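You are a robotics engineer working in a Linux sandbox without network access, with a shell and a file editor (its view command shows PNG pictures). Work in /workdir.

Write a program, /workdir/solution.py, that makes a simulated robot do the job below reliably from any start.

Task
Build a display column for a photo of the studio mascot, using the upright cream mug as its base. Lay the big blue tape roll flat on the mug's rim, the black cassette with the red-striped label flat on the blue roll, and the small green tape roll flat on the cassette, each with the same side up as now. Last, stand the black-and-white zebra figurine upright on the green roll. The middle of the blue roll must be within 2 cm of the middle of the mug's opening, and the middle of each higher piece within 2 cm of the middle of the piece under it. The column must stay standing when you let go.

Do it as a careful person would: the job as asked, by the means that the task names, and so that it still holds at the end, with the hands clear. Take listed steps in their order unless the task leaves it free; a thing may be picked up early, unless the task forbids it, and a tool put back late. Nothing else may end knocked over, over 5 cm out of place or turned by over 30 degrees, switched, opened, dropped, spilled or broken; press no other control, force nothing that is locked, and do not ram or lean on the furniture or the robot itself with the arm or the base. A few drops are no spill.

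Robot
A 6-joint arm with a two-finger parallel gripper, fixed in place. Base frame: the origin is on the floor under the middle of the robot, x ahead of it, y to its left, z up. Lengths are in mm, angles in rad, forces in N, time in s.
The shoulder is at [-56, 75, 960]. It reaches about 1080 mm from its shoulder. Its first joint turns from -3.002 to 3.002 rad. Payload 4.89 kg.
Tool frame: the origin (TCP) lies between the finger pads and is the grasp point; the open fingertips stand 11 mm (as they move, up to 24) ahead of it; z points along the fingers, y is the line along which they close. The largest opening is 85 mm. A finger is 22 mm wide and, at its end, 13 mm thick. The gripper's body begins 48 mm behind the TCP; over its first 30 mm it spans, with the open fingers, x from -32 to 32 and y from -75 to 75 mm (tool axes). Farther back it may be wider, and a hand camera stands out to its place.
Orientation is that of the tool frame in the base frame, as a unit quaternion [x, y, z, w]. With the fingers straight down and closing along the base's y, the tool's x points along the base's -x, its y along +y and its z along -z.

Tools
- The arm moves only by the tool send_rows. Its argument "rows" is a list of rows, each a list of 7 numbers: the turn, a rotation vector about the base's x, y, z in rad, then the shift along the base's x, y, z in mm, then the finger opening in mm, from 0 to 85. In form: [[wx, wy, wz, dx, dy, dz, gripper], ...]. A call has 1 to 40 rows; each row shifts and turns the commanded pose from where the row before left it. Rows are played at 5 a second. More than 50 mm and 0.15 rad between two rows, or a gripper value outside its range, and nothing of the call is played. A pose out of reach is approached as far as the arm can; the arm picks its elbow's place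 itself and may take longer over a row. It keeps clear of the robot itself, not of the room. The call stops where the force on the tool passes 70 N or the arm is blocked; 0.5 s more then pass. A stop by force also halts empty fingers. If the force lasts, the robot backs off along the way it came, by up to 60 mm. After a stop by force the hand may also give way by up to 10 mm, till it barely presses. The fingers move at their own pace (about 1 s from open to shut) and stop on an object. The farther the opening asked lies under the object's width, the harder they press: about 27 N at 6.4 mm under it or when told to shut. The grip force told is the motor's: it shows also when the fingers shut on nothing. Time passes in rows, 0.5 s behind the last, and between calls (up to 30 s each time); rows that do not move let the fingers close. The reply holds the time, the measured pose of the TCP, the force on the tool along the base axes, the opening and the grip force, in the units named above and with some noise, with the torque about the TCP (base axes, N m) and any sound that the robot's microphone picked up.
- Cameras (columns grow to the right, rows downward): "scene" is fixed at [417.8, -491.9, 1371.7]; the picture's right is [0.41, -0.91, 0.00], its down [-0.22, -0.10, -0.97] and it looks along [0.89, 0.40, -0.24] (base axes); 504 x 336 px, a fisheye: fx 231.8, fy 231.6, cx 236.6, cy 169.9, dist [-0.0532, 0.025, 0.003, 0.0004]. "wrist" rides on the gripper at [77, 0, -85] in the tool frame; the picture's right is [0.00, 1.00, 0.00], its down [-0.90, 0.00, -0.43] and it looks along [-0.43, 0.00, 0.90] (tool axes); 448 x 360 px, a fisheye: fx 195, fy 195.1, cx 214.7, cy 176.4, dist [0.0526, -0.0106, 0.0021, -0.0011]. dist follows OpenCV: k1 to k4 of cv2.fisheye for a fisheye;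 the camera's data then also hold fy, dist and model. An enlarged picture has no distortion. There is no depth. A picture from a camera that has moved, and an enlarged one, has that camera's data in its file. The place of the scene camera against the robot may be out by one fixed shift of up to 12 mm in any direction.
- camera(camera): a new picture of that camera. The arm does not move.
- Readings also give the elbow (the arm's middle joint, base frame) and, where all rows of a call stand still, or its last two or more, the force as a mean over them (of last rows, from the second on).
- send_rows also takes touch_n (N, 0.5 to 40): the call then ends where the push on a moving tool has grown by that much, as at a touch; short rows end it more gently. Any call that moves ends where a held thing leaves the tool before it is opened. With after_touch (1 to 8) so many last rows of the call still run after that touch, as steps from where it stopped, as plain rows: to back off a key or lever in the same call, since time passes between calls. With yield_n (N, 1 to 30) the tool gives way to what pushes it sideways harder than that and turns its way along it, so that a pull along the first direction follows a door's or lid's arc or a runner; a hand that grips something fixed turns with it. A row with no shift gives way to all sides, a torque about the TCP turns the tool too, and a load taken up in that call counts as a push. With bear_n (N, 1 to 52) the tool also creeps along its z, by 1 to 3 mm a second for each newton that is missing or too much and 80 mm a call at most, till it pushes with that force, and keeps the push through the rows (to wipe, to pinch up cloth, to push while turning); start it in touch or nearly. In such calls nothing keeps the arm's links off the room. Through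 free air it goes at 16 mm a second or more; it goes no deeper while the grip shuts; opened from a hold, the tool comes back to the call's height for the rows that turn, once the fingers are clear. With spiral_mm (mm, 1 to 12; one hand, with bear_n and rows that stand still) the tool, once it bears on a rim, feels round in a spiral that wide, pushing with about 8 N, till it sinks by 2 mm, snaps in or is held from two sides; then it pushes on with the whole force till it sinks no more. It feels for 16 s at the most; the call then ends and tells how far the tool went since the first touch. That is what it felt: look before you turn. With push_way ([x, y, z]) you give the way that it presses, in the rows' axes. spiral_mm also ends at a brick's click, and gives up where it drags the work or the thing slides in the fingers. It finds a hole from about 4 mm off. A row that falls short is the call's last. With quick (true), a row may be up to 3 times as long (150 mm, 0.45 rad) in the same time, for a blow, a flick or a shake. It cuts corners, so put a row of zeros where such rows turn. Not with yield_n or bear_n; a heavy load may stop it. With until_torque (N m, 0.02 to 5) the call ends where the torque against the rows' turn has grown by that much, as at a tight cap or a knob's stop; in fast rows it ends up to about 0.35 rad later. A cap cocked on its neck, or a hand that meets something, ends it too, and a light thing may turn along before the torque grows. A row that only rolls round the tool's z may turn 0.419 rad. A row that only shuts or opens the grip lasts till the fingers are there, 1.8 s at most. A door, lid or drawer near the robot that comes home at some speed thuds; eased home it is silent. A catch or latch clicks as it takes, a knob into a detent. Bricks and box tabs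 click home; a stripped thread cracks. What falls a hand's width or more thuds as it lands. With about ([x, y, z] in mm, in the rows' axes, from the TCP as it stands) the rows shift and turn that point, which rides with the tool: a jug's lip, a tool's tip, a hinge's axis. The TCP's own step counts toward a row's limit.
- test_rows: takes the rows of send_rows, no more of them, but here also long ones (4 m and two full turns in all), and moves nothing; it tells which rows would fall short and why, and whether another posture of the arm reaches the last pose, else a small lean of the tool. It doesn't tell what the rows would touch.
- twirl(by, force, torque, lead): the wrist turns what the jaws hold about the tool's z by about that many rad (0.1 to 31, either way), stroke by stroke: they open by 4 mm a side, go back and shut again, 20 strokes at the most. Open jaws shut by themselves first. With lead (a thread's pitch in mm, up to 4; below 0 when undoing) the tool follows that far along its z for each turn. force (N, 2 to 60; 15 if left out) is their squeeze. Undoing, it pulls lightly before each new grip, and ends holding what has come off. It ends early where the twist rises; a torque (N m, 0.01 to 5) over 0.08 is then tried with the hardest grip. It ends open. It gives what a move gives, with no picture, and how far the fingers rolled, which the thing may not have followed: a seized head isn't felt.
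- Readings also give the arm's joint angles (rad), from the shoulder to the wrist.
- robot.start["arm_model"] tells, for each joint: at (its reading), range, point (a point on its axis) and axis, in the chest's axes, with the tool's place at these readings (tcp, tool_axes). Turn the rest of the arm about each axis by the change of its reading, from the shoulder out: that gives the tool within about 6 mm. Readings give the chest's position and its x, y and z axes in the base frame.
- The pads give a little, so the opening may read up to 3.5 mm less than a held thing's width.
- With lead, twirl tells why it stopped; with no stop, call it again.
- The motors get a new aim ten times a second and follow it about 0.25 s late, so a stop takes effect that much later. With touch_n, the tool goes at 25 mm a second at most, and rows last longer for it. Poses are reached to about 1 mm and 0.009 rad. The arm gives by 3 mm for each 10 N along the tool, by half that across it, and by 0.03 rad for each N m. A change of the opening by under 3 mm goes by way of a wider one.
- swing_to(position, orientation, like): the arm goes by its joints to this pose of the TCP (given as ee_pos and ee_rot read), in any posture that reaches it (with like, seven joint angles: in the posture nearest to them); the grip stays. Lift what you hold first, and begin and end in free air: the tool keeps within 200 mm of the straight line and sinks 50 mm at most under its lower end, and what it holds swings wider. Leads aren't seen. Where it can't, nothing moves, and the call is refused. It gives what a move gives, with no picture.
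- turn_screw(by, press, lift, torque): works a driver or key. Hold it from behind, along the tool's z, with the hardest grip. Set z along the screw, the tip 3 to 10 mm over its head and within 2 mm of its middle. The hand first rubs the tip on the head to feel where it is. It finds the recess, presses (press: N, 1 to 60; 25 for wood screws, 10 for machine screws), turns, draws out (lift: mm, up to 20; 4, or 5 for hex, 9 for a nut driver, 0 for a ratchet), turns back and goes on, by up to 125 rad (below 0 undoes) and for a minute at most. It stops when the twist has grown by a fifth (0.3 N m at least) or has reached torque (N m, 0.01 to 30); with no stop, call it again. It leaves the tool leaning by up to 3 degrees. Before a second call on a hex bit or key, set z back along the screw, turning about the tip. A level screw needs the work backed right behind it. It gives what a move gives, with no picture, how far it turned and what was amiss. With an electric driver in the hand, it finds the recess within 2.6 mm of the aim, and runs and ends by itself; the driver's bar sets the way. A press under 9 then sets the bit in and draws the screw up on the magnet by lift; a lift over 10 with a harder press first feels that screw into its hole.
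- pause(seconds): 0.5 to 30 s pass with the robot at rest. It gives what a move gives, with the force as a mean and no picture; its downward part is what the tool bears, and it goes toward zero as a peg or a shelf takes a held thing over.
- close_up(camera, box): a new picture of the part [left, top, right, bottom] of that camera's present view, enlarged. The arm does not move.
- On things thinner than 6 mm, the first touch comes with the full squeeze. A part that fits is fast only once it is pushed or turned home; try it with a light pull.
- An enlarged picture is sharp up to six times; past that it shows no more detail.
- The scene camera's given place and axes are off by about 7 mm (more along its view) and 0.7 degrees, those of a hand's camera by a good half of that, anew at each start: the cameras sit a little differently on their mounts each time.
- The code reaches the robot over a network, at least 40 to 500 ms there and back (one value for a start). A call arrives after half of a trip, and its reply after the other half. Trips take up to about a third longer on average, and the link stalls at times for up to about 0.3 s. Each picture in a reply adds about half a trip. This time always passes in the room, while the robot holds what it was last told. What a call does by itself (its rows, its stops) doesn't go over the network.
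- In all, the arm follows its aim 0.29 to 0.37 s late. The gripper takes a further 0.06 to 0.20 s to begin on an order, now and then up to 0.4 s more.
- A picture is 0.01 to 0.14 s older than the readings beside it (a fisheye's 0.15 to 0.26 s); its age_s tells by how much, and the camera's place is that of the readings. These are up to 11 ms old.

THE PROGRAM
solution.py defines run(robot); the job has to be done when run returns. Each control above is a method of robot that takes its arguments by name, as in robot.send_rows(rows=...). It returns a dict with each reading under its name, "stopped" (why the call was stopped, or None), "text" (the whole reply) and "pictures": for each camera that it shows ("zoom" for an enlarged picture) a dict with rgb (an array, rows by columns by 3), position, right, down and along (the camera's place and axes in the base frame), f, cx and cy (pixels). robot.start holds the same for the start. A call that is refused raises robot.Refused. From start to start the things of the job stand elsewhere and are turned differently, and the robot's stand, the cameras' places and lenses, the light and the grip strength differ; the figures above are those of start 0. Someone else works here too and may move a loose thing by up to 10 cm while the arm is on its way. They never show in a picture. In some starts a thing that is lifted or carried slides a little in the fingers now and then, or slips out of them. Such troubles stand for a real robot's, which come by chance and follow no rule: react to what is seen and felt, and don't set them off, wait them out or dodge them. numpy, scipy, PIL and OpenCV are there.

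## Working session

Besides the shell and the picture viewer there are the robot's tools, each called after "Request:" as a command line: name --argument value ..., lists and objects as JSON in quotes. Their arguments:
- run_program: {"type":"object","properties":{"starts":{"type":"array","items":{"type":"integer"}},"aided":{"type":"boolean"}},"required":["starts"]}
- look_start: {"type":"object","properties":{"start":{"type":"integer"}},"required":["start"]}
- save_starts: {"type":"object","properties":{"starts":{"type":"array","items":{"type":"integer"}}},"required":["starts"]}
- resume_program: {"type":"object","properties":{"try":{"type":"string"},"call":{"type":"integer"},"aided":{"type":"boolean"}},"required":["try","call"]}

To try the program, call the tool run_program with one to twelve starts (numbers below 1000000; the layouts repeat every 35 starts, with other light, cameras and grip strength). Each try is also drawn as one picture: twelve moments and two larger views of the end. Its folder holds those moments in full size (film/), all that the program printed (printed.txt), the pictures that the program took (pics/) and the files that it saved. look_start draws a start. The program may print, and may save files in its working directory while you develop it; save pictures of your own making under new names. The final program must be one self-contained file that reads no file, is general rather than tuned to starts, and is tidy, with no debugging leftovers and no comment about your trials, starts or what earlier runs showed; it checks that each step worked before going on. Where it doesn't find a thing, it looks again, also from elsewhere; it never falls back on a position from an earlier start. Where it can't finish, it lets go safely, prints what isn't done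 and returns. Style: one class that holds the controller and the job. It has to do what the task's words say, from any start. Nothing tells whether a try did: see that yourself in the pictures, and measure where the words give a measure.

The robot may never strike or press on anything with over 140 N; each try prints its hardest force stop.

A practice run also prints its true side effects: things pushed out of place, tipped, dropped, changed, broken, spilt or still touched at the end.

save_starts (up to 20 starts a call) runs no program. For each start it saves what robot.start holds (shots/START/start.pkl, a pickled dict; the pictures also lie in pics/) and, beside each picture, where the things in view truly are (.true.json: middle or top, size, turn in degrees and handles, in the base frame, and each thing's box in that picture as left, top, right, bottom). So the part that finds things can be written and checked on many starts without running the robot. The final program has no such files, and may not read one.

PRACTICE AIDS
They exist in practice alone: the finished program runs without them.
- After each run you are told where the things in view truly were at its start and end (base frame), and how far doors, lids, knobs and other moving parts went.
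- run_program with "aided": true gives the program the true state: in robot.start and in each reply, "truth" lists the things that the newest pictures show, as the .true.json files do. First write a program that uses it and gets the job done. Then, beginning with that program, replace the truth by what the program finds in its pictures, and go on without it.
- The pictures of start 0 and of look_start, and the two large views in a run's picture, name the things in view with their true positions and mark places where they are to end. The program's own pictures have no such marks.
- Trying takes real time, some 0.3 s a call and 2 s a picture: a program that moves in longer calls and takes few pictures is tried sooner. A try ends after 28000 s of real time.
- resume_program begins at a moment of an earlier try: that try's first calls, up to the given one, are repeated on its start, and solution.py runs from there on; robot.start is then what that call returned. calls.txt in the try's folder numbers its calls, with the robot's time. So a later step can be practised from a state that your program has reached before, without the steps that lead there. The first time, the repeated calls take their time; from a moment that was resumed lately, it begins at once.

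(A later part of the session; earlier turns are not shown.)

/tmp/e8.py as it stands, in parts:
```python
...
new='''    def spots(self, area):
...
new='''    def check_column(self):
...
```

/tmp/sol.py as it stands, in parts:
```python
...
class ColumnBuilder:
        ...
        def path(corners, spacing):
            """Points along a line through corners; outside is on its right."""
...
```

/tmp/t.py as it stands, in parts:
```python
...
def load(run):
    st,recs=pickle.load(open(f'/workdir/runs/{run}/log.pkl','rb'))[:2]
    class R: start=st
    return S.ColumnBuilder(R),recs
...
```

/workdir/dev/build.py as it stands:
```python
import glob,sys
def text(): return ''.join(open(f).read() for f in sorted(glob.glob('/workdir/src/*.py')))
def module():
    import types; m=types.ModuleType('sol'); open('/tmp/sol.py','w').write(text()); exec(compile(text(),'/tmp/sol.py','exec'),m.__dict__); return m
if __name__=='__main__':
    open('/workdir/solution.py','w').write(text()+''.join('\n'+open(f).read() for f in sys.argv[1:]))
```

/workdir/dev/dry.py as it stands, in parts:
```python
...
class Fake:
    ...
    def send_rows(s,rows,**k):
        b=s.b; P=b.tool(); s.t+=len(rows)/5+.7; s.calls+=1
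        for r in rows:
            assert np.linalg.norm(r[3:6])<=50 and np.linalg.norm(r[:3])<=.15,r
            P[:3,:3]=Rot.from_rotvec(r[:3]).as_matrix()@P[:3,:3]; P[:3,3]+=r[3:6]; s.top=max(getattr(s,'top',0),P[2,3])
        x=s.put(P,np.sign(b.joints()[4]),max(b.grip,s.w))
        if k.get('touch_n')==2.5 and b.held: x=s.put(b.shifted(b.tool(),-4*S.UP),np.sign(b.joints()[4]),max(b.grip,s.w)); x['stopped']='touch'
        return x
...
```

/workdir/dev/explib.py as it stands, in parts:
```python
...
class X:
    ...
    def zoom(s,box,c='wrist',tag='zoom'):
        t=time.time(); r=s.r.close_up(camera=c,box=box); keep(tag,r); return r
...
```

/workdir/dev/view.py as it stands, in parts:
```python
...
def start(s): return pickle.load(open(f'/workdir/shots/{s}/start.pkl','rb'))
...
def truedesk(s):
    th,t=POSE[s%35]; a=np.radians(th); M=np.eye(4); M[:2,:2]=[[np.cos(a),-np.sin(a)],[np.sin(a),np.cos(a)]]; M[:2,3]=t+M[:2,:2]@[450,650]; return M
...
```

```bash
cd /workdir && cat > /tmp/probe.py <<'E'
import numpy as np
from scipy.spatial.transform import Rotation as R
def show(tag,x,robot):
    T=robot.camera(camera='wrist').get('truth') or []
    if isinstance(T,dict): T=T.get('things',[])
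    M=R.from_quat(x['ee_rot']).as_matrix()
    print(tag,x['ee_pos'],round(np.degrees(np.arctan2(M[1,0],M[0,0])),1),x['opening'],x['gripper_force'],x['wrist_force'],[(t['centre'],t['foot_top_z'],t['tilt'],t['yaw']) for t in T if t['name']=='cassette'],x.get('stopped'))
def run(robot):
    show('start',robot.start,robot)
    robot.close_up(camera='wrist',box=[120,110,310,300])
    for g in (80,76,72,68,64,60,0):
        show(g,robot.send_rows(rows=[[0,0,0,0,0,0,g]]*3),robot)
    robot.close_up(camera='wrist',box=[120,110,310,300])
E
cp /tmp/probe.py solution.py
```

```text
(no output)
```

Request:
resume_program --try "044_start352" --call 87 --aided true

```text
start 352: the program ran to its end; ended at 216 s after 17 calls; force stops 0; side effects: tape is still touched; picture: runs/047_start352/film.png
truly, at the start (base frame, mm): masking tape middle [615.0, -63.0, 812.0], turned 4.0 degrees; mug middle [548.0, -355.0, 847.0], turned 145.0 degrees; cassette middle [500.0, 0.0, 804.0], turned -90.0 degrees; insulating tape middle [803.0, -165.0, 809.0], turned -169.0 degrees; zebra figurine middle [784.0, -915.0, 1056.0], turned -112.0 degrees; pocket tuner middle [811.0, -24.0, 1013.0], turned -59.0 degrees; jack adapter middle [764.0, 50.0, 1000.0], turned -60.0 degrees; jack adapter middle [755.0, 63.0, 1000.0], turned -65.0 degrees; wooden wedge middle [851.0, -131.0, 1006.0], turned -130.0 degrees; jack adapter middle [742.0, 83.0, 1000.0], turned -58.0 degrees; recorder record button middle [672.0, 42.0, 875.0], slid to -0.0 (shut 0.0, open 2.0); recorder play button middle [668.0, 60.0, 875.0], slid to -0.0 (shut 0.0, open 2.0); wooden shim middle [795.0, -415.0, 973.0], turned -104.0 degrees; recorder check button middle [664.0, 78.0, 875.0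], slid to -0.0 (shut 0.0, open 2.0); recorder new button middle [660.0, 96.0, 875.0], slid to -0.0 (shut 0.0, open 2.0); piano c 2 key middle [492.0, -248.0, 730.0], turned to -0.0 degrees (shut 0.0, open 3.0)
truly, at the end (base frame, mm): masking tape middle [562.0, -365.0, 907.0], turned -13.0 degrees; cassette middle [498.0, 0.0, 804.0], turned -97.0 degrees; insulating tape middle [803.0, -165.0, 809.0], turned -169.0 degrees; zebra figurine middle [784.0, -915.0, 1056.0], turned -112.0 degrees; recorder play button middle [668.0, 60.0, 875.0], slid to -0.0 (shut 0.0, open 2.0); recorder check button middle [664.0, 78.0, 875.0], slid to -0.0 (shut 0.0, open 2.0); recorder new button middle [660.0, 96.0, 875.0], slid to -0.0 (shut 0.0, open 2.0); recorder power button middle [656.0, 114.0, 875.0], slid to -0.0 (shut 0.0, open 2.0); portable recorder middle [688.0, 83.0, 848.0], turned -78.0 degrees; jack adapter middle [755.0, 63.0, 1000.0], turned -65.0 degrees; jack adapter middle [764.0, 50.0, 1000.0], turned -60.0 degrees; concrete block middle [893.0, 19.0, 1018.0], turned -62.0 degrees
truly, parts that move: recorder record button slides from 0 (shut) to 2 (open) mm: -0 at the start, -0 to -0 on the way, -0 at the end; recorder play button slides from 0 (shut) to 2 (open) mm: -0 at the start, -0 to -0 on the way, -0 at the end; recorder check button slides from 0 (shut) to 2 (open) mm: -0 at the start, -0 to -0 on the way, -0 at the end; recorder new button slides from 0 (shut) to 2 (open) mm: -0 at the start, -0 to -0 on the way, -0 at the end; piano c 2 key turns from 0 (shut) to 3 (open) degrees: -0 at the start, -0 to -0 on the way, -0 at the end; recorder power button slides from 0 (shut) to 2 (open) mm: -0 at the start, -0 to -0 on the way, -0 at the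 end; interface level dial turns from 0 (shut) to 270 (open) degrees: 130 at the start, 130 to 130 on the way, 130 at the end; tick key slides from 0 (shut) to 2 (open) mm: -0 at the start, -0 to -0 on the way, -0 at the end
start [498.0, 1.7, 820.4] -90.6 85.0 0.1 [0.1, 0.0, -0.3] [([502.0, 0.0, 804.0], [800.0, 809.0], 0, -98.0)] None
80 [498.0, 1.5, 820.6] -90.6 80.5 0.0 [0.1, -0.4, -0.5] [([502.0, 0.0, 804.0], [800.0, 809.0], 0, -98.0)] None
76 [498.0, 1.5, 820.6] -90.6 76.3 0.0 [-0.5, -0.3, -0.5] [([502.0, 0.0, 804.0], [800.0, 809.0], 0, -98.0)] None
72 [498.0, 1.5, 820.6] -90.6 71.8 0.2 [-1.4, 0.5, 0.1] [([500.0, 0.0, 804.0], [800.0, 809.0], 0, -97.0)] None
68 [498.0, 1.5, 820.6] -90.6 67.7 0.0 [0.3, 0.8, 0.1] [([499.0, 0.0, 804.0], [800.0, 809.0], 0, -97.0)] None
64 [498.0, 1.5, 820.7] -90.6 66.8 6.5 [0.0, 0.2, 0.7] [([498.0, 0.0, 804.0], [800.0, 809.0], 0, -97.0)] None
60 [498.0, 1.5, 820.9] -90.6 66.8 17.6 [0.2, 0.0, 0.3] [([498.0, 0.0, 804.0], [800.0, 809.0], 0, -97.0)] None
0 [498.0, 1.5, 820.9] -90.6 66.8 30.8 [0.1, -0.2, 1.6] [([498.0, 0.0, 804.0], [800.0, 809.0], 0, -97.0)] None
```

```bash
cd /workdir && cat > /tmp/probe.py <<'E'
import numpy as np
from scipy.spatial.transform import Rotation as R
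def show(tag,x,robot):
    T=robot.camera(camera='wrist').get('truth') or []
    if isinstance(T,dict): T=T.get('things',[])
    M=R.from_quat(x['ee_rot']).as_matrix()
    print(tag,x['ee_pos'],round(np.degrees(np.arctan2(M[1,0],M[0,0])),1),x['opening'],x['joint angles'],x['wrist_force'],[(t['centre'],t['foot_top_z'],t['tilt'],t['yaw']) for t in T if t['name']=='cassette'],x.get('stopped'))
def run(robot):
    show('start',robot.send_rows(rows=[[0,0,0,0,0,0,85]]),robot)
    robot.close_up(camera='wrist',box=[120,110,310,300])
    for g in range(5):
        show(g,robot.send_rows(rows=[[0,0,0,0,0,-1,85],[0,0,0,0,0,0,85]]),robot)
    robot.close_up(camera='wrist',box=[120,110,310,300])
E
cp /tmp/probe.py solution.py
```

```text
(no output)
```

Request:
resume_program --try "044_start352" --call 85 --aided true

```text
start 352: the program ran to its end; ended at 209 s after 14 calls; force stops 0; side effects: none; picture: runs/048_start352/film.png
truly, at the start (base frame, mm): masking tape middle [615.0, -63.0, 812.0], turned 4.0 degrees; mug middle [548.0, -355.0, 847.0], turned 145.0 degrees; cassette middle [500.0, 0.0, 804.0], turned -90.0 degrees; insulating tape middle [803.0, -165.0, 809.0], turned -169.0 degrees; zebra figurine middle [784.0, -915.0, 1056.0], turned -112.0 degrees; pocket tuner middle [811.0, -24.0, 1013.0], turned -59.0 degrees; jack adapter middle [764.0, 50.0, 1000.0], turned -60.0 degrees; jack adapter middle [755.0, 63.0, 1000.0], turned -65.0 degrees; wooden wedge middle [851.0, -131.0, 1006.0], turned -130.0 degrees; jack adapter middle [742.0, 83.0, 1000.0], turned -58.0 degrees; recorder record button middle [672.0, 42.0, 875.0], slid to -0.0 (shut 0.0, open 2.0); recorder play button middle [668.0, 60.0, 875.0], slid to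 -0.0 (shut 0.0, open 2.0); wooden shim middle [795.0, -415.0, 973.0], turned -104.0 degrees; recorder check button middle [664.0, 78.0, 875.0], slid to -0.0 (shut 0.0, open 2.0); recorder new button middle [660.0, 96.0, 875.0], slid to -0.0 (shut 0.0, open 2.0); piano c 2 key middle [492.0, -248.0, 730.0], turned to -0.0 degrees (shut 0.0, open 3.0)
truly, at the end (base frame, mm): masking tape middle [562.0, -365.0, 907.0], turned -13.0 degrees; cassette middle [502.0, 0.0, 804.0], turned -98.0 degrees; insulating tape middle [803.0, -165.0, 809.0], turned -169.0 degrees; zebra figurine middle [784.0, -915.0, 1056.0], turned -112.0 degrees; recorder play button middle [668.0, 60.0, 875.0], slid to -0.0 (shut 0.0, open 2.0); recorder check button middle [664.0, 78.0, 875.0], slid to -0.0 (shut 0.0, open 2.0); recorder new button middle [660.0, 96.0, 875.0], slid to -0.0 (shut 0.0, open 2.0); recorder power button middle [656.0, 114.0, 875.0], slid to -0.0 (shut 0.0, open 2.0); portable recorder middle [688.0, 83.0, 848.0], turned -78.0 degrees; jack adapter middle [755.0, 63.0, 1000.0], turned -65.0 degrees; jack adapter middle [764.0, 50.0, 1000.0], turned -60.0 degrees; concrete block middle [893.0, 19.0, 1018.0], turned -62.0 degrees
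truly, parts that move: recorder record button slides from 0 (shut) to 2 (open) mm: -0 at the start, -0 to -0 on the way, -0 at the end; recorder play button slides from 0 (shut) to 2 (open) mm: -0 at the start, -0 to -0 on the way, -0 at the end; recorder check button slides from 0 (shut) to 2 (open) mm: -0 at the start, -0 to -0 on the way, -0 at the end; recorder new button slides from 0 (shut) to 2 (open) mm: -0 at the start, -0 to -0 on the way, -0 at the end; piano c 2 key turns from 0 (shut) to 3 (open) degrees: -0 at the start, -0 to -0 on the way, -0 at the end; recorder power button slides from 0 (shut) to 2 (open) mm: -0 at the start, -0 to -0 on the way, -0 at the end; interface level dial turns from 0 (shut) to 270 (open) degrees: 130 at the start, 130 to 130 on the way, 130 at the end; tick key slides from 0 (shut) to 2 (open) mm: -0 at the start, -0 to -0 on the way, -0 at the end
start [501.0, -0.2, 824.4] -90.6 85.0 [-0.307, 0.192, 0.0, 2.295, 2.489, 1.574, -1.866] [0.0, -0.8, 0.6] [([502.0, 0.0, 804.0], [800.0, 809.0], 0, -98.0)] None
0 [501.0, -0.2, 824.4] -90.6 85.0 [-0.307, 0.192, 0.0, 2.295, 2.489, 1.574, -1.866] [-0.1, -0.3, -0.3] [([502.0, 0.0, 804.0], [800.0, 809.0], 0, -98.0)] None
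1 [501.1, -0.1, 823.4] -90.6 85.0 [-0.307, 0.194, 0.0, 2.295, 2.492, 1.574, -1.866] [-1.3, 0.3, 0.0] [([502.0, 0.0, 804.0], [800.0, 809.0], 0, -98.0)] None
2 [500.1, 0.0, 822.5] -90.6 85.0 [-0.307, 0.195, 0.0, 2.299, 2.496, 1.574, -1.866] [-0.3, 0.3, -0.5] [([502.0, 0.0, 804.0], [800.0, 809.0], 0, -98.0)] None
3 [500.1, -0.0, 821.5] -90.6 85.0 [-0.307, 0.197, 0.0, 2.3, 2.499, 1.574, -1.866] [0.3, 0.2, -1.0] [([502.0, 0.0, 804.0], [800.0, 809.0], 0, -98.0)] None
4 [499.9, 0.1, 820.3] -90.6 85.0 [-0.307, 0.201, 0.0, 2.3, 2.503, 1.574, -1.866] [0.1, -0.2, 1.4] [([502.0, 0.0, 804.0], [800.0, 809.0], 0, -98.0)] None
```

```bash
cd /workdir/runs/048_start352 && ls pics | tail -20; python3 - <<'E'
from PIL import Image
import glob,json
fs=['../044_start352/pics/085_zoom.png','../044_start352/pics/089_zoom.png']+sorted(glob.glob('pics/*zoom.png'))[-4:]
print(fs)
W=Image.new('RGB',(500*3,1000))
for i,f in enumerate(fs): W.paste(Image.open(f).convert('RGB').resize((500,500)),(500*(i%3),500*(i//3)))
W.save('/tmp/m.png')
E
```

```text
109_zoom.json
109_zoom.png
111_wrist.json
111_wrist.png
113_zoom.json
113_zoom.png
115_wrist.json
115_wrist.png
117_wrist.json
117_wrist.png
119_wrist.json
119_wrist.png
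121_wrist.json
121_wrist.png
123_wrist.json
123_wrist.png
124_zoom.json
124_zoom.png
['../044_start352/pics/085_zoom.png', '../044_start352/pics/089_zoom.png', 'pics/109_zoom.png', 'pics/113_zoom.png', 'pics/124_zoom.png']
```

View /tmp/m.png

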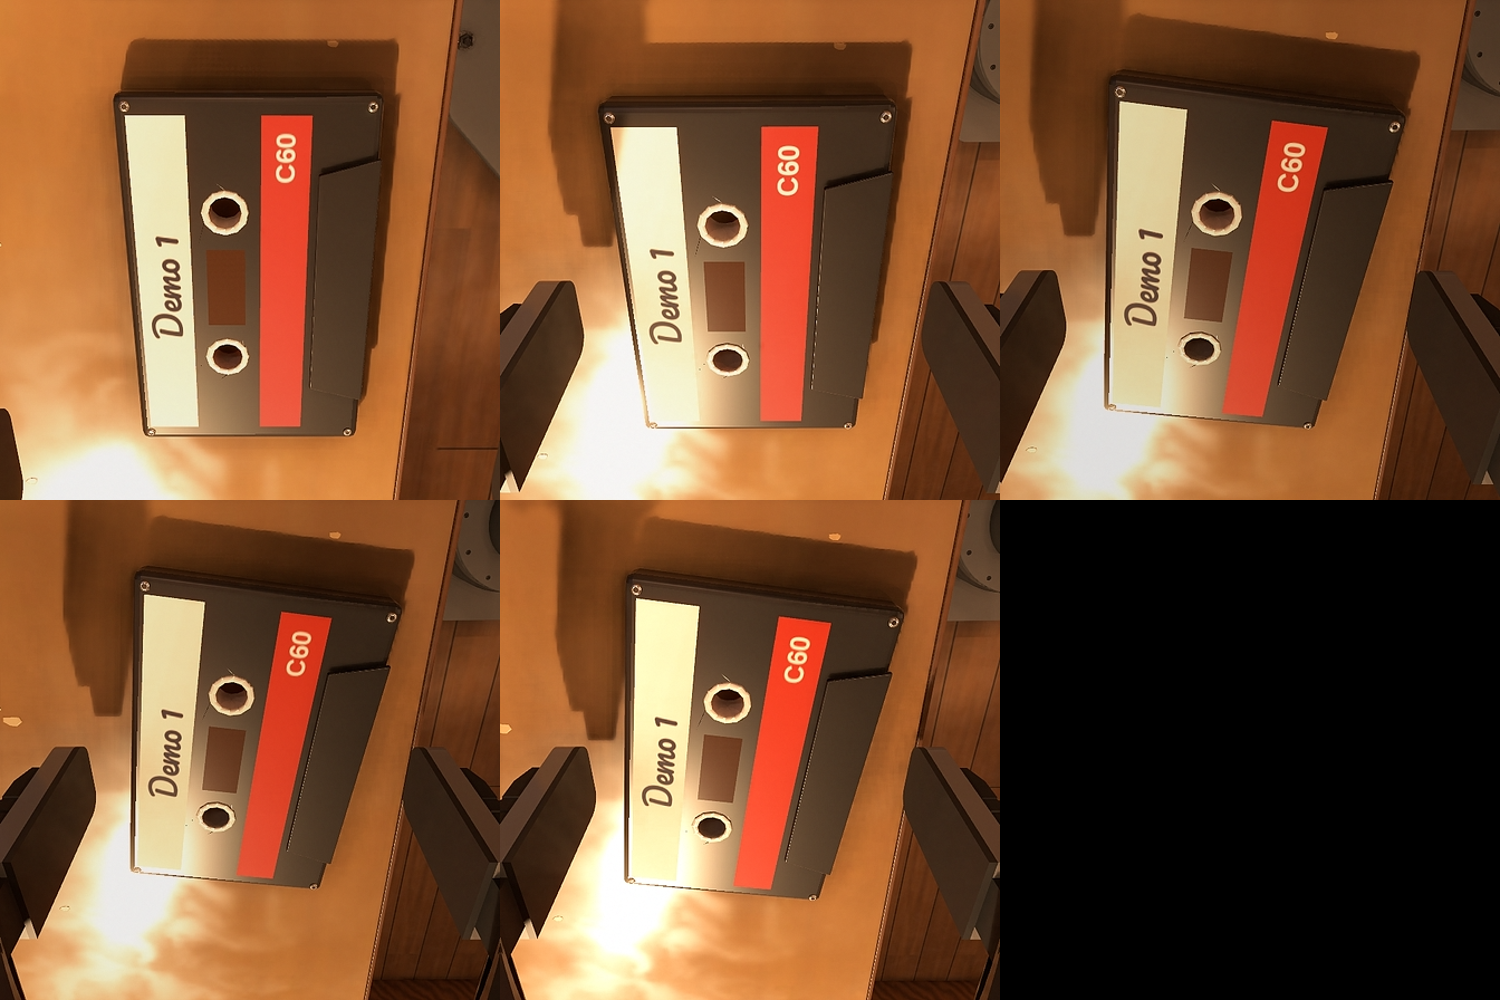

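```bash
cd /workdir/dev && python3 build.py; ls; ls ../shots | tr '\n' ' '; cat ../tab.txt | head -50
```

```text
a.py
b.py
build.py
drops.py
dry.py
ed.py
explib.py
fin.py
mc.py
moved.py
off.py
res.sh
room.py
show.py
slides.py
stats.py
summ.py
tr.sh
v.py
view.py
x_desk.py
x_drop.py
x_end.py
x_flip.py
x_log.py
x_main.py
x_mast.py
x_res.py
zh.py
zs.py
0 1 10 11 12 13 14 15 16 17 18 19 2 20 21 22 23 24 25 26 27 28 29 3 30 31 32 33 34 4 5 6 7 8 9 0 ee [213.9, 483.7, 1072.4] [0.0, 1.0, 0.0, 0.0] chest [0.1, -0.1, 960.0] sh [-55.8, 75.0, 0.0] J [0.997, 0.009, 0.0, 1.742, 1.752, 1.571, 0.997]
   cam [ 417.8 -491.9 1371.7] [ 0.8858  0.3992 -0.2366] 231.8 fisheye (336, 504, 3) | wrist 195.0 fisheye (360, 448, 3) [-77.1   0.   85.4] [ 4.302e-01 -2.000e-04 -9.028e-01]
      cassette [[544.0, 517.0, 804.0], [100.0, 64.0, 9.0], -90.0, 0, [800.0, 809.0], 'sw']
      insulating tape [[820.0, 365.0, 809.0], [62.0, 62.0, 19.0], 70.0, 0, [800.0, 819.0], 's']
      masking tape [[512.0, 324.0, 812.0], [112.0, 112.0, 25.0], 163.0, 0, [800.0, 825.0], 'sw']
      mug [[552.0, 143.0, 847.0], [116.0, 78.0, 95.0], 124.0, 0, [800.0, 895.0], 'sw']
      zebra figurine [[783.0, -415.0, 1056.0], [71.0, 46.0, 87.0], -112.0, 0, [1013.0, 1100.0], 's']
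1 ee [165.4, -407.4, 1094.8] [0.0, 1.0, -0.001, 0.0] chest [0.0, 0.1, 960.0] sh [197.7, -9.8, 0.0] J [-1.642, -0.216, 0.0, 1.887, 1.67, 1.571, -1.642]
   cam [ 227.6 -486.7 1363.4] [ 0.381   0.6619 -0.6456] 231.8 fisheye (336, 504, 3) | wrist 195.0 fisheye (360, 448, 3) [-76.9  -0.1  85.3] [ 0.4295 -0.0023 -0.9031]
      cassette [[451.0, -137.0, 804.0], [100.0, 64.0, 9.0], -90.0, 0, [800.0, 809.0], 'sw']
      insulating tape [[742.0, -245.0, 809.0], [62.0, 62.0, 19.0], 17.0, 0, [800.0, 819.0], 'sw']
      masking tape [[502.0, -306.0, 812.0], [112.0, 112.0, 25.0], -83.0, 0, [800.0, 825.0], 'sw']
      mug [[459.0, -498.0, 847.0], [116.0, 78.0, 95.0], 73.0, 0, [800.0, 895.0], 'sw']
2 ee [499.3, -184.7, 1085.1] [0.0, 1.0, 0.0, 0.0] chest [0.1, -0.1, 960.1] sh [147.0, 107.1, 0.0] J [-0.682, -0.072, 0.0, 1.787, 1.716, 1.571, -0.682]
   cam [ 411.3 -483.8 1372.1] [ 0.5585  0.8009 -0.2159] 231.8 fisheye (336, 504, 3) | wrist 195.0 fisheye (360, 448, 3) [-75.5   0.   82.7] [ 4.302e-01  6.000e-04 -9.027e-01]
      cassette [[500.0, 0.0, 804.0], [100.0, 64.0, 9.0], -90.0, 0, [800.0, 809.0], 'sw']
      insulating tape [[803.0, -165.0, 809.0], [62.0, 62.0, 19.0], -169.0, 0, [800.0, 819.0], 'sw']
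      interface 48v button {'name': 'interface 48v button', 'centre': [736.0, -330.0, 848.0], 'moves': 'slides', 'axis': [0.2, 0.0, -0.98], 'now': -0.0, 'shut_open': [0.0, 2.0], 'box': [302, 345, 310, 353], 'in': 's'}
      interface cut button {'name': 'interface cut button', 'centre': [705.0, -329.0, 842.0], 'moves': 'slides', 'axis': [0.2, 0.0, -0.98], 'now': -0.0, 'shut_open': [0.0, 2.0], 'box': [292, 353, 302, 360], 'in': 's'}
      interface link button {'name': 'interface link button', 'centre': [675.0, -329.0, 836.0], 'moves': 'slides', 'axis': [0.2, 0.0, -0.98], 'now': -0.0, 'shut_open': [0.0, 2.0], 'box': [284, 360, 293, 368], 'in': 's'}
      interface mute button {'name': 'interface mute button', 'centre': [674.0, -365.0, 836.0], 'moves': 'slides', 'axis': [0.2, 0.0, -0.98], 'now': -0.0, 'shut_open': [0.0, 2.0], 'box': [293, 369, 303, 377], 'in': 's'}
      interface phase button {'name': 'interface phase button', 'centre': [705.0, -365.0, 842.0], 'moves': 'slides', 'axis': [0.2, 0.0, -0.98], 'now': -0.0, 'shut_open': [0.0, 2.0], 'box': [302, 361, 312, 369], 'in': 's'}
      masking tape [[615.0, -63.0, 812.0], [112.0, 112.0, 25.0], 4.0, 0, [800.0, 825.0], 'sw']
      mug [[548.0, -355.0, 847.0], [116.0, 78.0, 95.0], 145.0, 0, [800.0, 895.0], 'sw']
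      piano c 2 key {'name': 'piano c 2 key', 'centre': [492.0, -248.0, 730.0], 'moves': 'turns', 'axis': [0.0, -1.0, 0.0], 'pivot': [633.0, -249.0, 738.0], 'now': -0.0, 'shut_open': [0.0, 3.0], 'box': [188, 395, 198, 404], 'in': 'sw'}
      piano d 2 key {'name': 'piano d 2 key', 'centre': [493.0, -272.0, 731.0], 'moves': 'turns', 'axis': [0.0, -1.0, 0.0], 'pivot': [633.0, -272.0, 738.0], 'now': -0.0, 'shut_open': [0.0, 3.0], 'box': [192, 402, 202, 411], 'in': 'sw'}
      piano e 2 key {'name': 'piano e 2 key', 'centre': [492.0, -297.0, 730.0], 'moves': 'turns', 'axis': [0.0, -1.0, 0.0], 'pivot': [633.0, -296.0, 738.0], 'now': -0.0, 'shut_open': [0.0, 3.0], 'box': [197, 408, 207, 418], 'in': 'sw'}
      pocket tuner [[811.0, -24.0, 1013.0], [40.0, 36.0, 38.0], -59.0, 0, [994.0, 1032.0], 'sw']
      recorder play button {'name': 'recorder play button', 'centre': [668.0, 60.0, 875.0], 'moves': 'slides', 'axis': [0.25, 0.05, -0.97], 'now': -0.0, 'shut_open': [0.0, 2.0], 'in': 'w'}
      recorder record button {'name': 'recorder record button', 'centre': [672.0, 42.0, 875.0], 'moves': 'slides', 'axis': [0.25, 0.05, -0.97], 'now': -0.0, 'shut_open': [0.0, 2.0], 'in': 'w'}
      wooden wedge [[851.0, -131.0, 1006.0], [12.0, 62.0, 25.0], -130.0, 0, [994.0, 1019.0], 's']
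3 ee [446.7, 159.8, 1278.9] [0.0, 1.0, 0.0, 0.0] chest [-0.1, -0.0, 959.9] sh [51.0, 137.7, 0.0] J [0.065, -0.164, 0.0, 1.365, 1.201, 1.571, 0.065]
   cam [  65.7 -637.5 1534.8] [ 0.7804  0.6198 -0.0826] 231.8 fisheye (336, 504, 3) | wrist 195.0 fisheye (360, 448, 3) [-77.1  -0.1  85.1] [ 0.4306  0.0013 -0.9026]
      cassette [[875.0, 78.0, 804.0], [100.0, 64.0, 9.0], -135.0, 0, [800.0, 809.0], 'sw']
      insulating tape [[865.0, -118.0, 809.0], [62.0, 62.0, 19.0], 97.0, 0, [800.0, 819.0], 's']
      masking tape [[764.0, 1.0, 812.0], [112.0, 112.0, 25.0], 41.0, 0, [800.0, 825.0], 'sw']
      mug [[614.0, -99.0, 847.0], [116.0, 78.0, 95.0], -96.0, 0, [800.0, 895.0], 'sw']
      zebra figurine [[402.0, -706.0, 1056.0], [71.0, 46.0, 87.0], -157.0, 0, [1013.0, 1100.0], 's']
4 ee [340.8, -329.7, 1299.1] [0.0, 1.0, 0.0, 0.0] chest [-0.1, -0.1, 960.1] sh [187.6, 52.6, 0.0] J [-1.18, -0.11, 0.0, 1.264, 1.154, 1.571, -1.18]
   cam [ 392.6 -487.3 1522.7] [-0.3685  0.6304 -0.6832] 231.8 fisheye (336, 504, 3) | wrist 195.0 fisheye (360, 448, 3) [-76.8   0.2  85.5] [ 4.303e-01 -5.000e-04 -9.028e-01]
      cassette [[629.0, -120.0, 804.0], [100.0, 64.0, 9.0], -135.0, 0, [800.0, 809.0], 'sw']
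      insulating tape [[738.0, -279.0, 809.0], [62.0, 62.0, 19.0], 48.0, 0, [800.0, 819.0], 'sw']
      masking tape [[479.0, -256.0, 812.0], [112.0, 112.0, 25.0], -163.0, 0, [800.0, 825.0], 'sw']
      mug [[319.0, -322.0, 847.0], [116.0, 78.0, 95.0], 54.0, 0, [800.0, 895.0], 'sw']
      wooden shim [[481.0, -573.0, 973.0], [130.0, 18.0, 3.0], -149.0, 0, [972.0, 975.0], 'sw']
5 ee [346.2, -300.2, 1212.1] [0.0, 1.0, 0.0, 0.0] chest [-0.1, -0.1, 960.0] sh [185.3, 57.8, 0.0] J [-1.138, -0.218, 0.0, 1.585, 1.368, 1.571, -1.138]
   cam [ 239.7  495.8 1375.4] [ 0.9765 -0.2083 -0.0555] 231.8 fisheye (336, 504, 3) | wrist 195.0 fisheye (360, 448, 3) [-76.8   0.1  85.1] [ 0.4308  0.0011 -0.9024]
      alt key {'name': 'alt key', 'centre': [396.0, -361.0, 807.0], 'moves': 'slides', 'axis': [0.06, -0.07, -1.0], 'now': -0.0, 'shut_open': [0.0, 2.0], 'in': 'w'}
      cassette [[867.0, 120.0, 804.0], [100.0, 64.0, 9.0], -135.0, 0, [800.0, 809.0], 's']
      comma key {'name': 'comma key', 'centre': [420.0, -363.0, 809.0], 'moves': 'slides', 'axis': [0.06, -0.07, -1.0], 'now': -0.0, 'shut_open': [0.0, 2.0], 'box': [455, 320, 465, 332], 'in': 's'}
```

```bash
cd /workdir/dev && cat dry.py | head -80; cat zs.py | head -40; python3 - <<'E'
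import pickle,json,glob,numpy as np
for L in range(35):
    s=pickle.load(open(f'../shots/{L}/start.pkl','rb'))
    base=np.add(s['arm_model']['point'][0],s['chest position'])
    z=None
    for f in glob.glob(f'../shots/{L}/pics/*.true.json')+glob.glob(f'../shots/{L}/*.true.json'):
        T=json.load(open(f)); T=T.get('things',T) if isinstance(T,dict) else T
        for t in T:
            if t['name']=='zebra figurine': z=t
    print(L,base.round(),z and (z['centre'],z['yaw'],round(np.linalg.norm(z['centre']-base))))
E
```

```text
import sys,time,types; sys.path.insert(0,'/workdir/dev')
from view import *; import build
S=build.module(); np.set_printoptions(suppress=True,precision=2)
class Fake:
    Refused=KeyError
    def __init__(s,st): s.start=st; s.t=0; s.calls=0; s.low=99
    def put(s,P,post,op):
        j=s.b.inverse(P,post)[0]
        return {'ee_pos':P[:3,3],'ee_rot':Rot.from_matrix(P[:3,:3]).as_quat(),'joint angles':np.insert(j,2,0),'opening':op,'stopped':None,'text':'','wrist_force':[0,0,0]}
    def send_rows(s,rows,**k):
        b=s.b; P=b.tool(); s.t+=len(rows)/5+.7; s.calls+=1
        for r in rows:
            assert np.linalg.norm(r[3:6])<=50 and np.linalg.norm(r[:3])<=.15,r
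            P[:3,:3]=Rot.from_rotvec(r[:3]).as_matrix()@P[:3,:3]; P[:3,3]+=r[3:6]; s.top=max(getattr(s,'top',0),P[2,3])
        x=s.put(P,np.sign(b.joints()[4]),max(b.grip,s.w))
        if k.get('touch_n')==2.5 and b.held: x=s.put(b.shifted(b.tool(),-4*S.UP),np.sign(b.joints()[4]),max(b.grip,s.w)); x['stopped']='touch'
        return x
    def swing_to(s,position,orientation,like):
        P=np.eye(4); P[:3,:3]=Rot.from_quat(orientation).as_matrix(); P[:3,3]=position; return s.put(P,np.sign(like[5]),s.b.grip)
def dry(s,move=None):
    R=Fake(start(s)); b=S.ColumnBuilder(R); R.b=b; R.w=0; D=truedesk(s); T=truths(s%35); T['zebra']=D@b.frame([328,-1077,1013],np.radians(68)); T.setdefault('green roll',D@b.frame([350,-250,800]))
    if move: move(b,D,T)
    log=[]
    def find_desk(): b.send(b.forward(b.joint_line(b.joints(),b.inverse(b.lookout(np.arctan2(*(T['blue roll'][:3,3]-b.base)[1::-1])))[0],36))[0]); b.desk=D
    def scan(names,spots):
        inside=lambda n:np.linalg.norm(spots-T[n][:3,3],axis=1).min()<29
        if 'zebra' in names: log.append('scan%d'%np.linalg.norm((b.tool()@b.mount-T['zebra'])[:3,3]))
        return [(n,(T[n],.9,99)) for n in names if inside(n)]
    b.look_about=lambda n:None; b.find_desk=find_desk; b.scan=scan; b.observe=lambda *a:True; b.check_hold=b.column_stayed=lambda **k:True; b.fit=lambda n,p,pose,*a,**k:(pose,1,99)
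    def approach(n,_f=b.approach):
        g,w=_f(n); R.w=w; z=g[:3,2]
        log.append('%s t%.0f'%(n[:4],np.degrees(np.arccos(-z[2])))+(' w%d h%.0f d%.0f'%(w,np.degrees(np.arctan2(-g[0,1],g[1,1])),b.tip_length(44)+(g[:3,3]-[0,0,16])@z) if n=='zebra' else '')); return g,w
    def route(*a,_f=b.route):
        r=_f(*a)
        if r is None: log.append('NOROUTE')
        return r
    def pull(n,_f=b.pull_out): R.w=0; log.append('pull'); return _f(n)
    def turn(_f=b.turn_over): log.append('turn'); _f(); log.append('t%.0f'%np.degrees(np.arccos(-b.held[1][2,2])))
    def carry(seats,_f=b.carry_beside):
        f=lambda:(np.linalg.inv(D)@b.tool()@b.held[1])[:3,3].round().astype(int)
        a=f(); R.top=0; _f(seats)
        if b.held[0]!='zebra': log.append('%s>%s top%d col%s'%(a[:2],f()[:2],R.top,(np.linalg.inv(D)@seats[0])[:2,3].round().astype(int) if b.held[0]=='blue roll' else ''))
    b.carry_beside=carry
    b.turn_over=turn; b.approach=approach; b.route=route; b.pull_out=pull
    S.print=lambda x:log.append(x[:60]) if 'Not done' not in x else 0
    t=time.time(); b.work(); print(s,*log,'sim%d cpu%d'%(R.t,time.time()-t),sep=' | ',flush=True); return b
if __name__=='__main__':
    for s in map(int,sys.argv[1:]): dry(s)
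import sys,glob,pickle,numpy as np
sys.path.insert(0,'/workdir/dev')
from view import *
np.set_printoptions(suppress=True,precision=0,linewidth=200)
def tool(r):
    P=np.eye(4); P[:3,:3]=Rot.from_quat(r['ee_rot']).as_matrix(); P[:3,3]=r['ee_pos']; return P
for tag in sys.argv[1:]:
  for d in sorted(glob.glob(f'/workdir/runs/{tag}*')):
    try: recs=pickle.load(open(d+'/log.pkl','rb'))[1]
    except: continue
    seq=[]; 
    for k,r in enumerate(recs+[{'held':None}]):
        if r['held'] and r['held'][0]=='zebra': seq.append((k,r))
        elif seq:
            def desc(off):
                g=np.linalg.inv(off); z=g[:3,2]; return np.array([np.degrees(np.arccos(-z[2])),np.degrees(np.arctan2(-g[0,1],g[1,1])),*g[:3,3]])
            f=[f for n,f in seq[-1][1]['fits'] if n=='zebra']; last=np.linalg.inv(tool(seq[-1][1]['reading']))@f[-1][0] if f else seq[-1][1]['held'][1]
            print(d.split('/')[-1],'L%d'%(int(d.split('start')[1])%35),'#%d'%seq[0][0],desc(seq[0][1]['held'][1]),'->',desc(last),'tilt0',seq[0][1]['truth']['zebra']['tilt'],'op',seq[0][1]['width'],seq[0][1]['reading']['opening'],seq[-1][1]['reading']['opening'], 'SLIP' if 'slipped' in open(d+'/printed.txt').read() else '')
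            seq=[]
0 [ 60.  -0. 960.] ([783.0, -415.0, 1056.0], -112.0, 839)
1 [ 60.   0. 960.] None
2 [ 60.  -0. 960.] None
3 [ 60.   0. 960.] ([402.0, -706.0, 1056.0], -157.0, 790)
4 [ 60.  -0. 960.] None
5 [ 60.  -0. 960.] ([402.0, -706.0, 1056.0], -157.0, 790)
6 [ 60.   0. 960.] ([-93.0, -1272.0, 1056.0], -157.0, 1285)
7 [ 60.  -0. 960.] ([437.0, -741.0, 1056.0], -157.0, 837)
8 [ 60.   0. 960.] ([190.0, -1130.0, 1056.0], -157.0, 1142)
9 [ 60.   0. 960.] ([883.0, -315.0, 1056.0], -112.0, 886)
10 [ 60.   0. 960.] ([402.0, -706.0, 1056.0], -157.0, 790)
11 [ 60.  -0. 960.] ([367.0, -671.0, 1056.0], -157.0, 744)
12 [ 60.   0. 960.] None
13 [ 60.  -0. 960.] None
14 [ 60.  -0. 960.] ([402.0, -706.0, 1056.0], -157.0, 790)
15 [ 60.  -0. 960.] ([734.0, -565.0, 1056.0], -112.0, 885)
16 [ 60.  -0. 960.] ([367.0, -742.0, 1056.0], -157.0, 809)
17 [ 60.  -0. 960.] None
18 [ 60.   0. 960.] ([437.0, -741.0, 1056.0], -157.0, 837)
19 [ 60.  -0. 960.] ([884.0, -715.0, 1056.0], -112.0, 1095)
20 [ 60.   0. 960.] ([402.0, -706.0, 1056.0], -157.0, 790)
21 [ 60.   0. 960.] ([734.0, -865.0, 1056.0], -112.0, 1101)
22 [ 60.  -0. 960.] None
23 [ 60.   0. 960.] ([783.0, -415.0, 1056.0], -112.0, 839)
24 [ 60.   0. 960.] ([473.0, -706.0, 1056.0], -157.0, 824)
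25 [ 60.   0. 960.] ([-515.0, -884.0, 1056.0], 158.0, 1059)
26 [ 60.   0. 960.] ([331.0, -706.0, 1056.0], -157.0, 762)
27 [ 60.  -0. 960.] ([1130.0, 120.0, 1056.0], -67.0, 1081)
28 [ 60.   0. 960.] ([367.0, -671.0, 1056.0], -157.0, 744)
29 [ 60.   0. 960.] ([633.0, -1165.0, 1056.0], -112.0, 1302)
30 [ 60.   0. 960.] ([884.0, -415.0, 1056.0], -112.0, 928)
31 [ 60.   0. 960.] ([367.0, -742.0, 1056.0], -157.0, 809)
32 [ 60.   0. 960.] ([784.0, -265.0, 1056.0], -112.0, 777)
33 [ 60.   0. 960.] ([119.0, -918.0, 1056.0], -157.0, 925)
34 [ 60.   0. 960.] ([918.0, 190.0, 1056.0], -67.0, 884)
```

Request:
look_start --start 2

```text
clock: 0.0
ee_pos: [499.3, -184.7, 1085.1]
ee_rot: [0.0, 1.0, 0.0, 0.0]
wrist_force: [-0.6, -0.8, 1.2]
ft_torque: [0.0, 0.0, 0.02]
opening: 85.1
gripper_force: 0.0
joint angles: [-0.682, -0.072, 0.0, 1.787, 1.716, 1.571, -0.682]
elbow: [41.5, 26.3, 1386.8]
chest position: [0.1, -0.1, 960.1]
chest axes: [[1.0, -0.0002, 0.0], [0.0002, 1.0, 0.0], [0.0, 0.0, 1.0]]
pictures: runs/049_start2/pics/000_scene.png, runs/049_start2/pics/000_wrist.png
```

View /workdir/runs/049_start2/pics/000_scene.png

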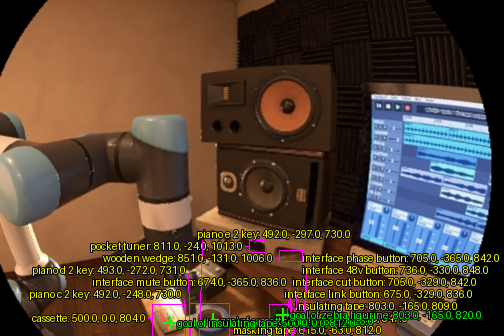

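```bash
cd /workdir/runs; cat 044_start35{1,2,6,8}/printed.txt; ls 044_start358/pics | tail -12; ls 044_start352/pics | tail -12; ls 044_start358/film
```

```text
Stopped: the zebra is out of the arm's reach, 1267 mm from the shoulder.
Not done: zebra not on the column.
Trying again: the cassette slipped out of the fingers.
Trying again: the cassette slipped out of the fingers.
Trying again: the cassette slipped out of the fingers.
Stopped: the zebra is out of the arm's reach, 1173 mm from the shoulder.
Not done: zebra not on the column.
Stopped: the zebra is out of the arm's reach, 1284 mm from the shoulder.
Not done: zebra not on the column.
Trying again: the green roll slipped out of the fingers.
Stopped: the zebra is out of the arm's reach, 1142 mm from the shoulder.
Not done: zebra not on the column.
202_zoom.json
202_zoom.png
208_zoom.json
208_zoom.png
211_zoom.json
211_zoom.png
213_zoom.json
213_zoom.png
215_zoom.json
215_zoom.png
217_zoom.json
217_zoom.png
217_zoom.json
217_zoom.png
218_zoom.json
218_zoom.png
224_zoom.json
224_zoom.png
231_zoom.json
231_zoom.png
233_zoom.json
233_zoom.png
235_zoom.json
235_zoom.png
00_0s.png
01_25s.png
02_53s.png
03_76s.png
04_97s.png
05_124s.png
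06_157s.png
07_197s.png
08_241s.png
09_294s.png
10_368s.png
11_408s.png
```

```bash
cd /workdir/dev && cat view.py | head -60; python3 - <<'E'
import sys; sys.path.insert(0,'.')
from view import *
import json,glob,collections
np.set_printoptions(suppress=True,precision=0)
for L in (1,2,6,8,13,22,29,19,21,25,27):
    D=truedesk(L); b=np.linalg.inv(D)@[60,0,960,1]; z=np.array([328,-1077,1056])
    print(L,b[:3],round(np.linalg.norm(z-b[:3])), 'dir',round(np.degrees(np.arctan2(*(z-b[:3])[1::-1]))))
C={}
for L in range(35):
    Di=np.linalg.inv(truedesk(L))
    for f in glob.glob(f'../shots/{L}/pics/*.true.json')+glob.glob(f'../shots/{L}/*.true.json'):
        T=json.load(open(f)); T=T.get('things',T) if isinstance(T,dict) else T
        for t in T:
            if 'moves' not in t:
                p=(Di@[*t['centre'],1])[:3]; C.setdefault((t['name'],*(np.round(p[:2]/40) if t['name'] not in ('mug','cassette','masking tape','insulating tape') else ())),(p,t.get('size'),t.get('yaw',0)-np.degrees(np.arctan2(-Di[1,0],Di[0,0]))))
for k,v in sorted(C.items()): print(k[0],v[0],v[1],round(v[2]))
E
```

```text
import numpy as np, pickle, cv2, sys
from scipy.spatial.transform import Rotation as Rot
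sys.path.insert(0,'/workdir/dev')
from explib import proj
def load(run): return pickle.load(open(f'/workdir/runs/{run}/log.pkl','rb'))
def rect(c,O,U,V,ur,vr,s=2.5,grid=20):
    u=np.arange(ur[0],ur[1],1/s); v=np.arange(vr[0],vr[1],1/s)
    uu,vv=np.meshgrid(u,v); P=np.array(O,float)+uu[...,None]*np.array(U,float)+vv[...,None]*np.array(V,float)
    q=proj(c,P).astype(np.float32)
    im=cv2.remap(c['rgb'][...,::-1].copy(),q[...,0],q[...,1],cv2.INTER_CUBIC)
    if grid:
        ov=im.copy()
        for a in range(int(np.ceil(ur[0]/grid))*grid,int(ur[1]),grid):
            X=int((a-ur[0])*s); cv2.line(ov,(X,0),(X,im.shape[0]),(0,255,0),1)
        for a in range(int(np.ceil(vr[0]/grid))*grid,int(vr[1]),grid):
            Y=int((a-vr[0])*s); cv2.line(ov,(0,Y),(im.shape[1],Y),(0,255,0),1)
        im=cv2.addWeighted(im,0.75,ov,0.25,0)
        for a in range(int(np.ceil(ur[0]/grid/2))*grid*2,int(ur[1]),grid*2): cv2.putText(im,str(a),(int((a-ur[0])*s),12),0,0.4,(0,255,255),1)
        for a in range(int(np.ceil(vr[0]/grid/2))*grid*2,int(vr[1]),grid*2): cv2.putText(im,str(a),(0,int((a-vr[0])*s)),0,0.4,(0,255,255),1)
    return im
def gam(im,g=0.6): return (255*(im/255.)**g).astype(np.uint8)
def sheet(ims,n,path):
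    H=max(i.shape[0] for i in ims); W=max(i.shape[1] for i in ims)
    ims=[np.pad(i,((0,H-i.shape[0]),(0,W-i.shape[1]),(0,0))) for i in ims]
    while len(ims)%n: ims.append(np.zeros_like(ims[0]))
    cv2.imwrite(path,np.vstack([np.hstack(ims[i:i+n]) for i in range(0,len(ims),n)]))
def rays(c,uv):
    uv=np.atleast_2d(np.array(uv,float)); x=(uv[:,0]-c['cx'])/c['f']; y=(uv[:,1]-c['cy'])/c.get('fy',c['f'])
    if c.get('model')=='fisheye':
        t=np.hypot(x,y); th=t.copy(); k=c['dist']
        for i in range(10): th=t/(1+k[0]*th**2+k[1]*th**4+k[2]*th**6+k[3]*th**8)
        d=np.c_[np.sin(th)*x/t,np.sin(th)*y/t,np.cos(th)]
    else: d=np.c_[x,y,np.ones(len(x))]
    d=d@np.array([c['right'],c['down'],c['along']]); return d/np.linalg.norm(d,axis=1)[:,None]
POSE=pickle.load(open('/workdir/pose.pkl','rb'))
def todesk(c,s):
    th,t=POSE[s]; R=Rot.from_euler('z',-th,degrees=True).as_matrix(); c=dict(c)
    c['position']=R@(c['position']-np.r_[t,0])
    for k in('right','down','along'): c[k]=R@c[k]
    return c
def start(s): return pickle.load(open(f'/workdir/shots/{s}/start.pkl','rb'))
def tri(obs):
    A=np.zeros((3,3));b=np.zeros(3)
    for c,uv in obs:
        d=rays(c,uv)[0]; M=np.eye(3)-np.outer(d,d); A+=M; b+=M@c['position']
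    P=np.linalg.solve(A,b); return np.round(P),[round(float(np.linalg.norm(proj(c,P)-uv)),1) for c,uv in obs]
import types
def fake(S,st):
    return S.ColumnBuilder(types.SimpleNamespace(start=st))
def truedesk(s):
    th,t=POSE[s%35]; a=np.radians(th); M=np.eye(4); M[:2,:2]=[[np.cos(a),-np.sin(a)],[np.sin(a),np.cos(a)]]; M[:2,3]=t+M[:2,:2]@[450,650]; return M
import json
NAMES={'mug':'mug','masking tape':'blue roll','cassette':'cassette','insulating tape':'green roll','zebra figurine':'zebra'}
def truepose(t):
    n=NAMES[t['name']]; a=np.radians(t['yaw']); p=np.array(t['centre'],float); p[2]=t['foot_top_z'][0]
    if n=='mug': p[:2]-=19*np.array([np.cos(a),np.sin(a)])
    if n=='zebra': a+=np.pi; p[:2]-=12.5*np.array([np.cos(a),np.sin(a)])
    M=np.eye(4); M[:2,:2]=[[np.cos(a),-np.sin(a)],[np.sin(a),np.cos(a)]]; M[:3,3]=p; return M
def truths(s):
    T={}
1 [-340.    0.  960.] 1271 dir -58
2 [-391. -149.  960.] 1178 dir -52
6 [-458.  -57.  960.] 1291 dir -52
8 [-558. -358.  960.] 1145 dir -39
13 [-340.    1.  960.] 1272 dir -58
22 [-459.   43.  960.] 1372 dir -55
29 [-240.  100.  960.] 1310 dir -64
19 [-491. -350.  960.] 1099 dir -42
21 [-341. -200.  960.] 1107 dir -53
25 [-551. -490.  960.] 1061 dir -34
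27 [-508. -393.  960.] 1085 dir -39
active speaker [ 487. -130. 1184.] [330.0, 246.0, 240.0] -68
audio interface [ 281. -538.  830.] [164.0, 170.0, 60.0] -91
cassette [  94. -133.  804.] [100.0, 64.0, 9.0] -90
computer [ 489. -748. 1221.] [651.0, 250.0, 498.0] -90
concrete block [ 442. -131. 1018.] [397.0, 260.0, 92.0] -62
insulating tape [ 370. -285.  809.] [62.0, 62.0, 19.0] 70
jack adapter [ 291.  -67. 1000.] [13.0, 11.0, 48.0] -58
jack adapter [ 313. -100. 1000.] [13.0, 11.0, 48.0] -60
leather pick pouch [ 404. -552.  982.] [36.0, 62.0, 19.0] -172
masking tape [  62. -326.  812.] [112.0, 112.0, 25.0] 163
mug [ 102. -507.  847.] [116.0, 78.0, 95.0] 124
passive speaker [ 453. -121. 1411.] [382.0, 220.0, 215.0] -64
pocket tuner [ 360. -173. 1013.] [40.0, 36.0, 38.0] -59
portable recorder [238. -67. 848.] [104.0, 100.0, 96.0] -78
wooden shim [ 345. -565.  973.] [130.0, 18.0, 3.0] -104
wooden wedge [ 400. -280. 1006.] [12.0, 62.0, 25.0] -130
zebra figurine [  333. -1065.  1056.] [71.0, 46.0, 87.0] -112
```

```bash
cd /workdir/runs/044_start361; cat calls.txt | tail -60 | tr '\n' ';'; python3 - <<'E'
from PIL import Image
import glob
fs=sorted(glob.glob('pics/*zoom.png'))[-20:]
print(fs)
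W=Image.new('RGB',(320*5,320*4))
for i,f in enumerate(fs): W.paste(Image.open(f).convert('RGB').resize((320,320)),(320*(i%5),320*(i//5)))
W.save('/tmp/m.png')
E
```

```text
103 236.3 s send_rows;104 239.6 s send_rows;105 239.9 s close_up;106 243.2 s send_rows;107 243.4 s close_up;108 246.3 s send_rows;109 249.1 s send_rows;110 249.4 s close_up;111 250.0 s close_up;112 251.9 s send_rows;113 254.1 s send_rows;114 255.7 s send_rows;115 257.2 s send_rows;116 258.7 s send_rows;117 262.2 s send_rows;118 262.5 s close_up;119 264.5 s send_rows;120 266.1 s send_rows;121 267.8 s send_rows;122 271.1 s send_rows;123 274.0 s send_rows;124 274.4 s close_up;125 278.9 s send_rows;126 279.2 s close_up;127 283.4 s send_rows;128 283.6 s close_up;129 303.1 s send_rows;130 304.8 s send_rows;131 305.1 s close_up;132 308.1 s send_rows;133 311.4 s send_rows;134 311.8 s close_up;135 314.8 s send_rows;136 316.4 s send_rows;137 317.9 s send_rows;138 319.6 s send_rows;139 321.5 s send_rows;140 324.7 s send_rows;141 325.0 s close_up;142 325.9 s close_up;143 331.7 s send_rows;144 332.1 s close_up;145 332.7 s close_up;146 333.3 s close_up;147 335.4 s send_rows;148 338.1 s send_rows;149 339.6 s send_rows;150 341.2 s send_rows;151 342.8 s send_rows;152 345.5 s send_rows;153 345.7 s close_up;154 347.8 s send_rows;155 349.4 s send_rows;156 351.1 s send_rows;157 354.4 s send_rows;158 359.7 s send_rows;159 360.0 s close_up;160 363.0 s send_rows;161 363.3 s close_up;162 367.9 s send_rows;['pics/121_zoom.png', 'pics/124_zoom.png', 'pics/132_zoom.png', 'pics/135_zoom.png', 'pics/138_zoom.png', 'pics/139_zoom.png', 'pics/147_zoom.png', 'pics/154_zoom.png', 'pics/156_zoom.png', 'pics/158_zoom.png', 'pics/162_zoom.png', 'pics/165_zoom.png', 'pics/173_zoom.png', 'pics/174_zoom.png', 'pics/176_zoom.png', 'pics/177_zoom.png',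 'pics/178_zoom.png', 'pics/186_zoom.png', 'pics/193_zoom.png', 'pics/195_zoom.png']
```

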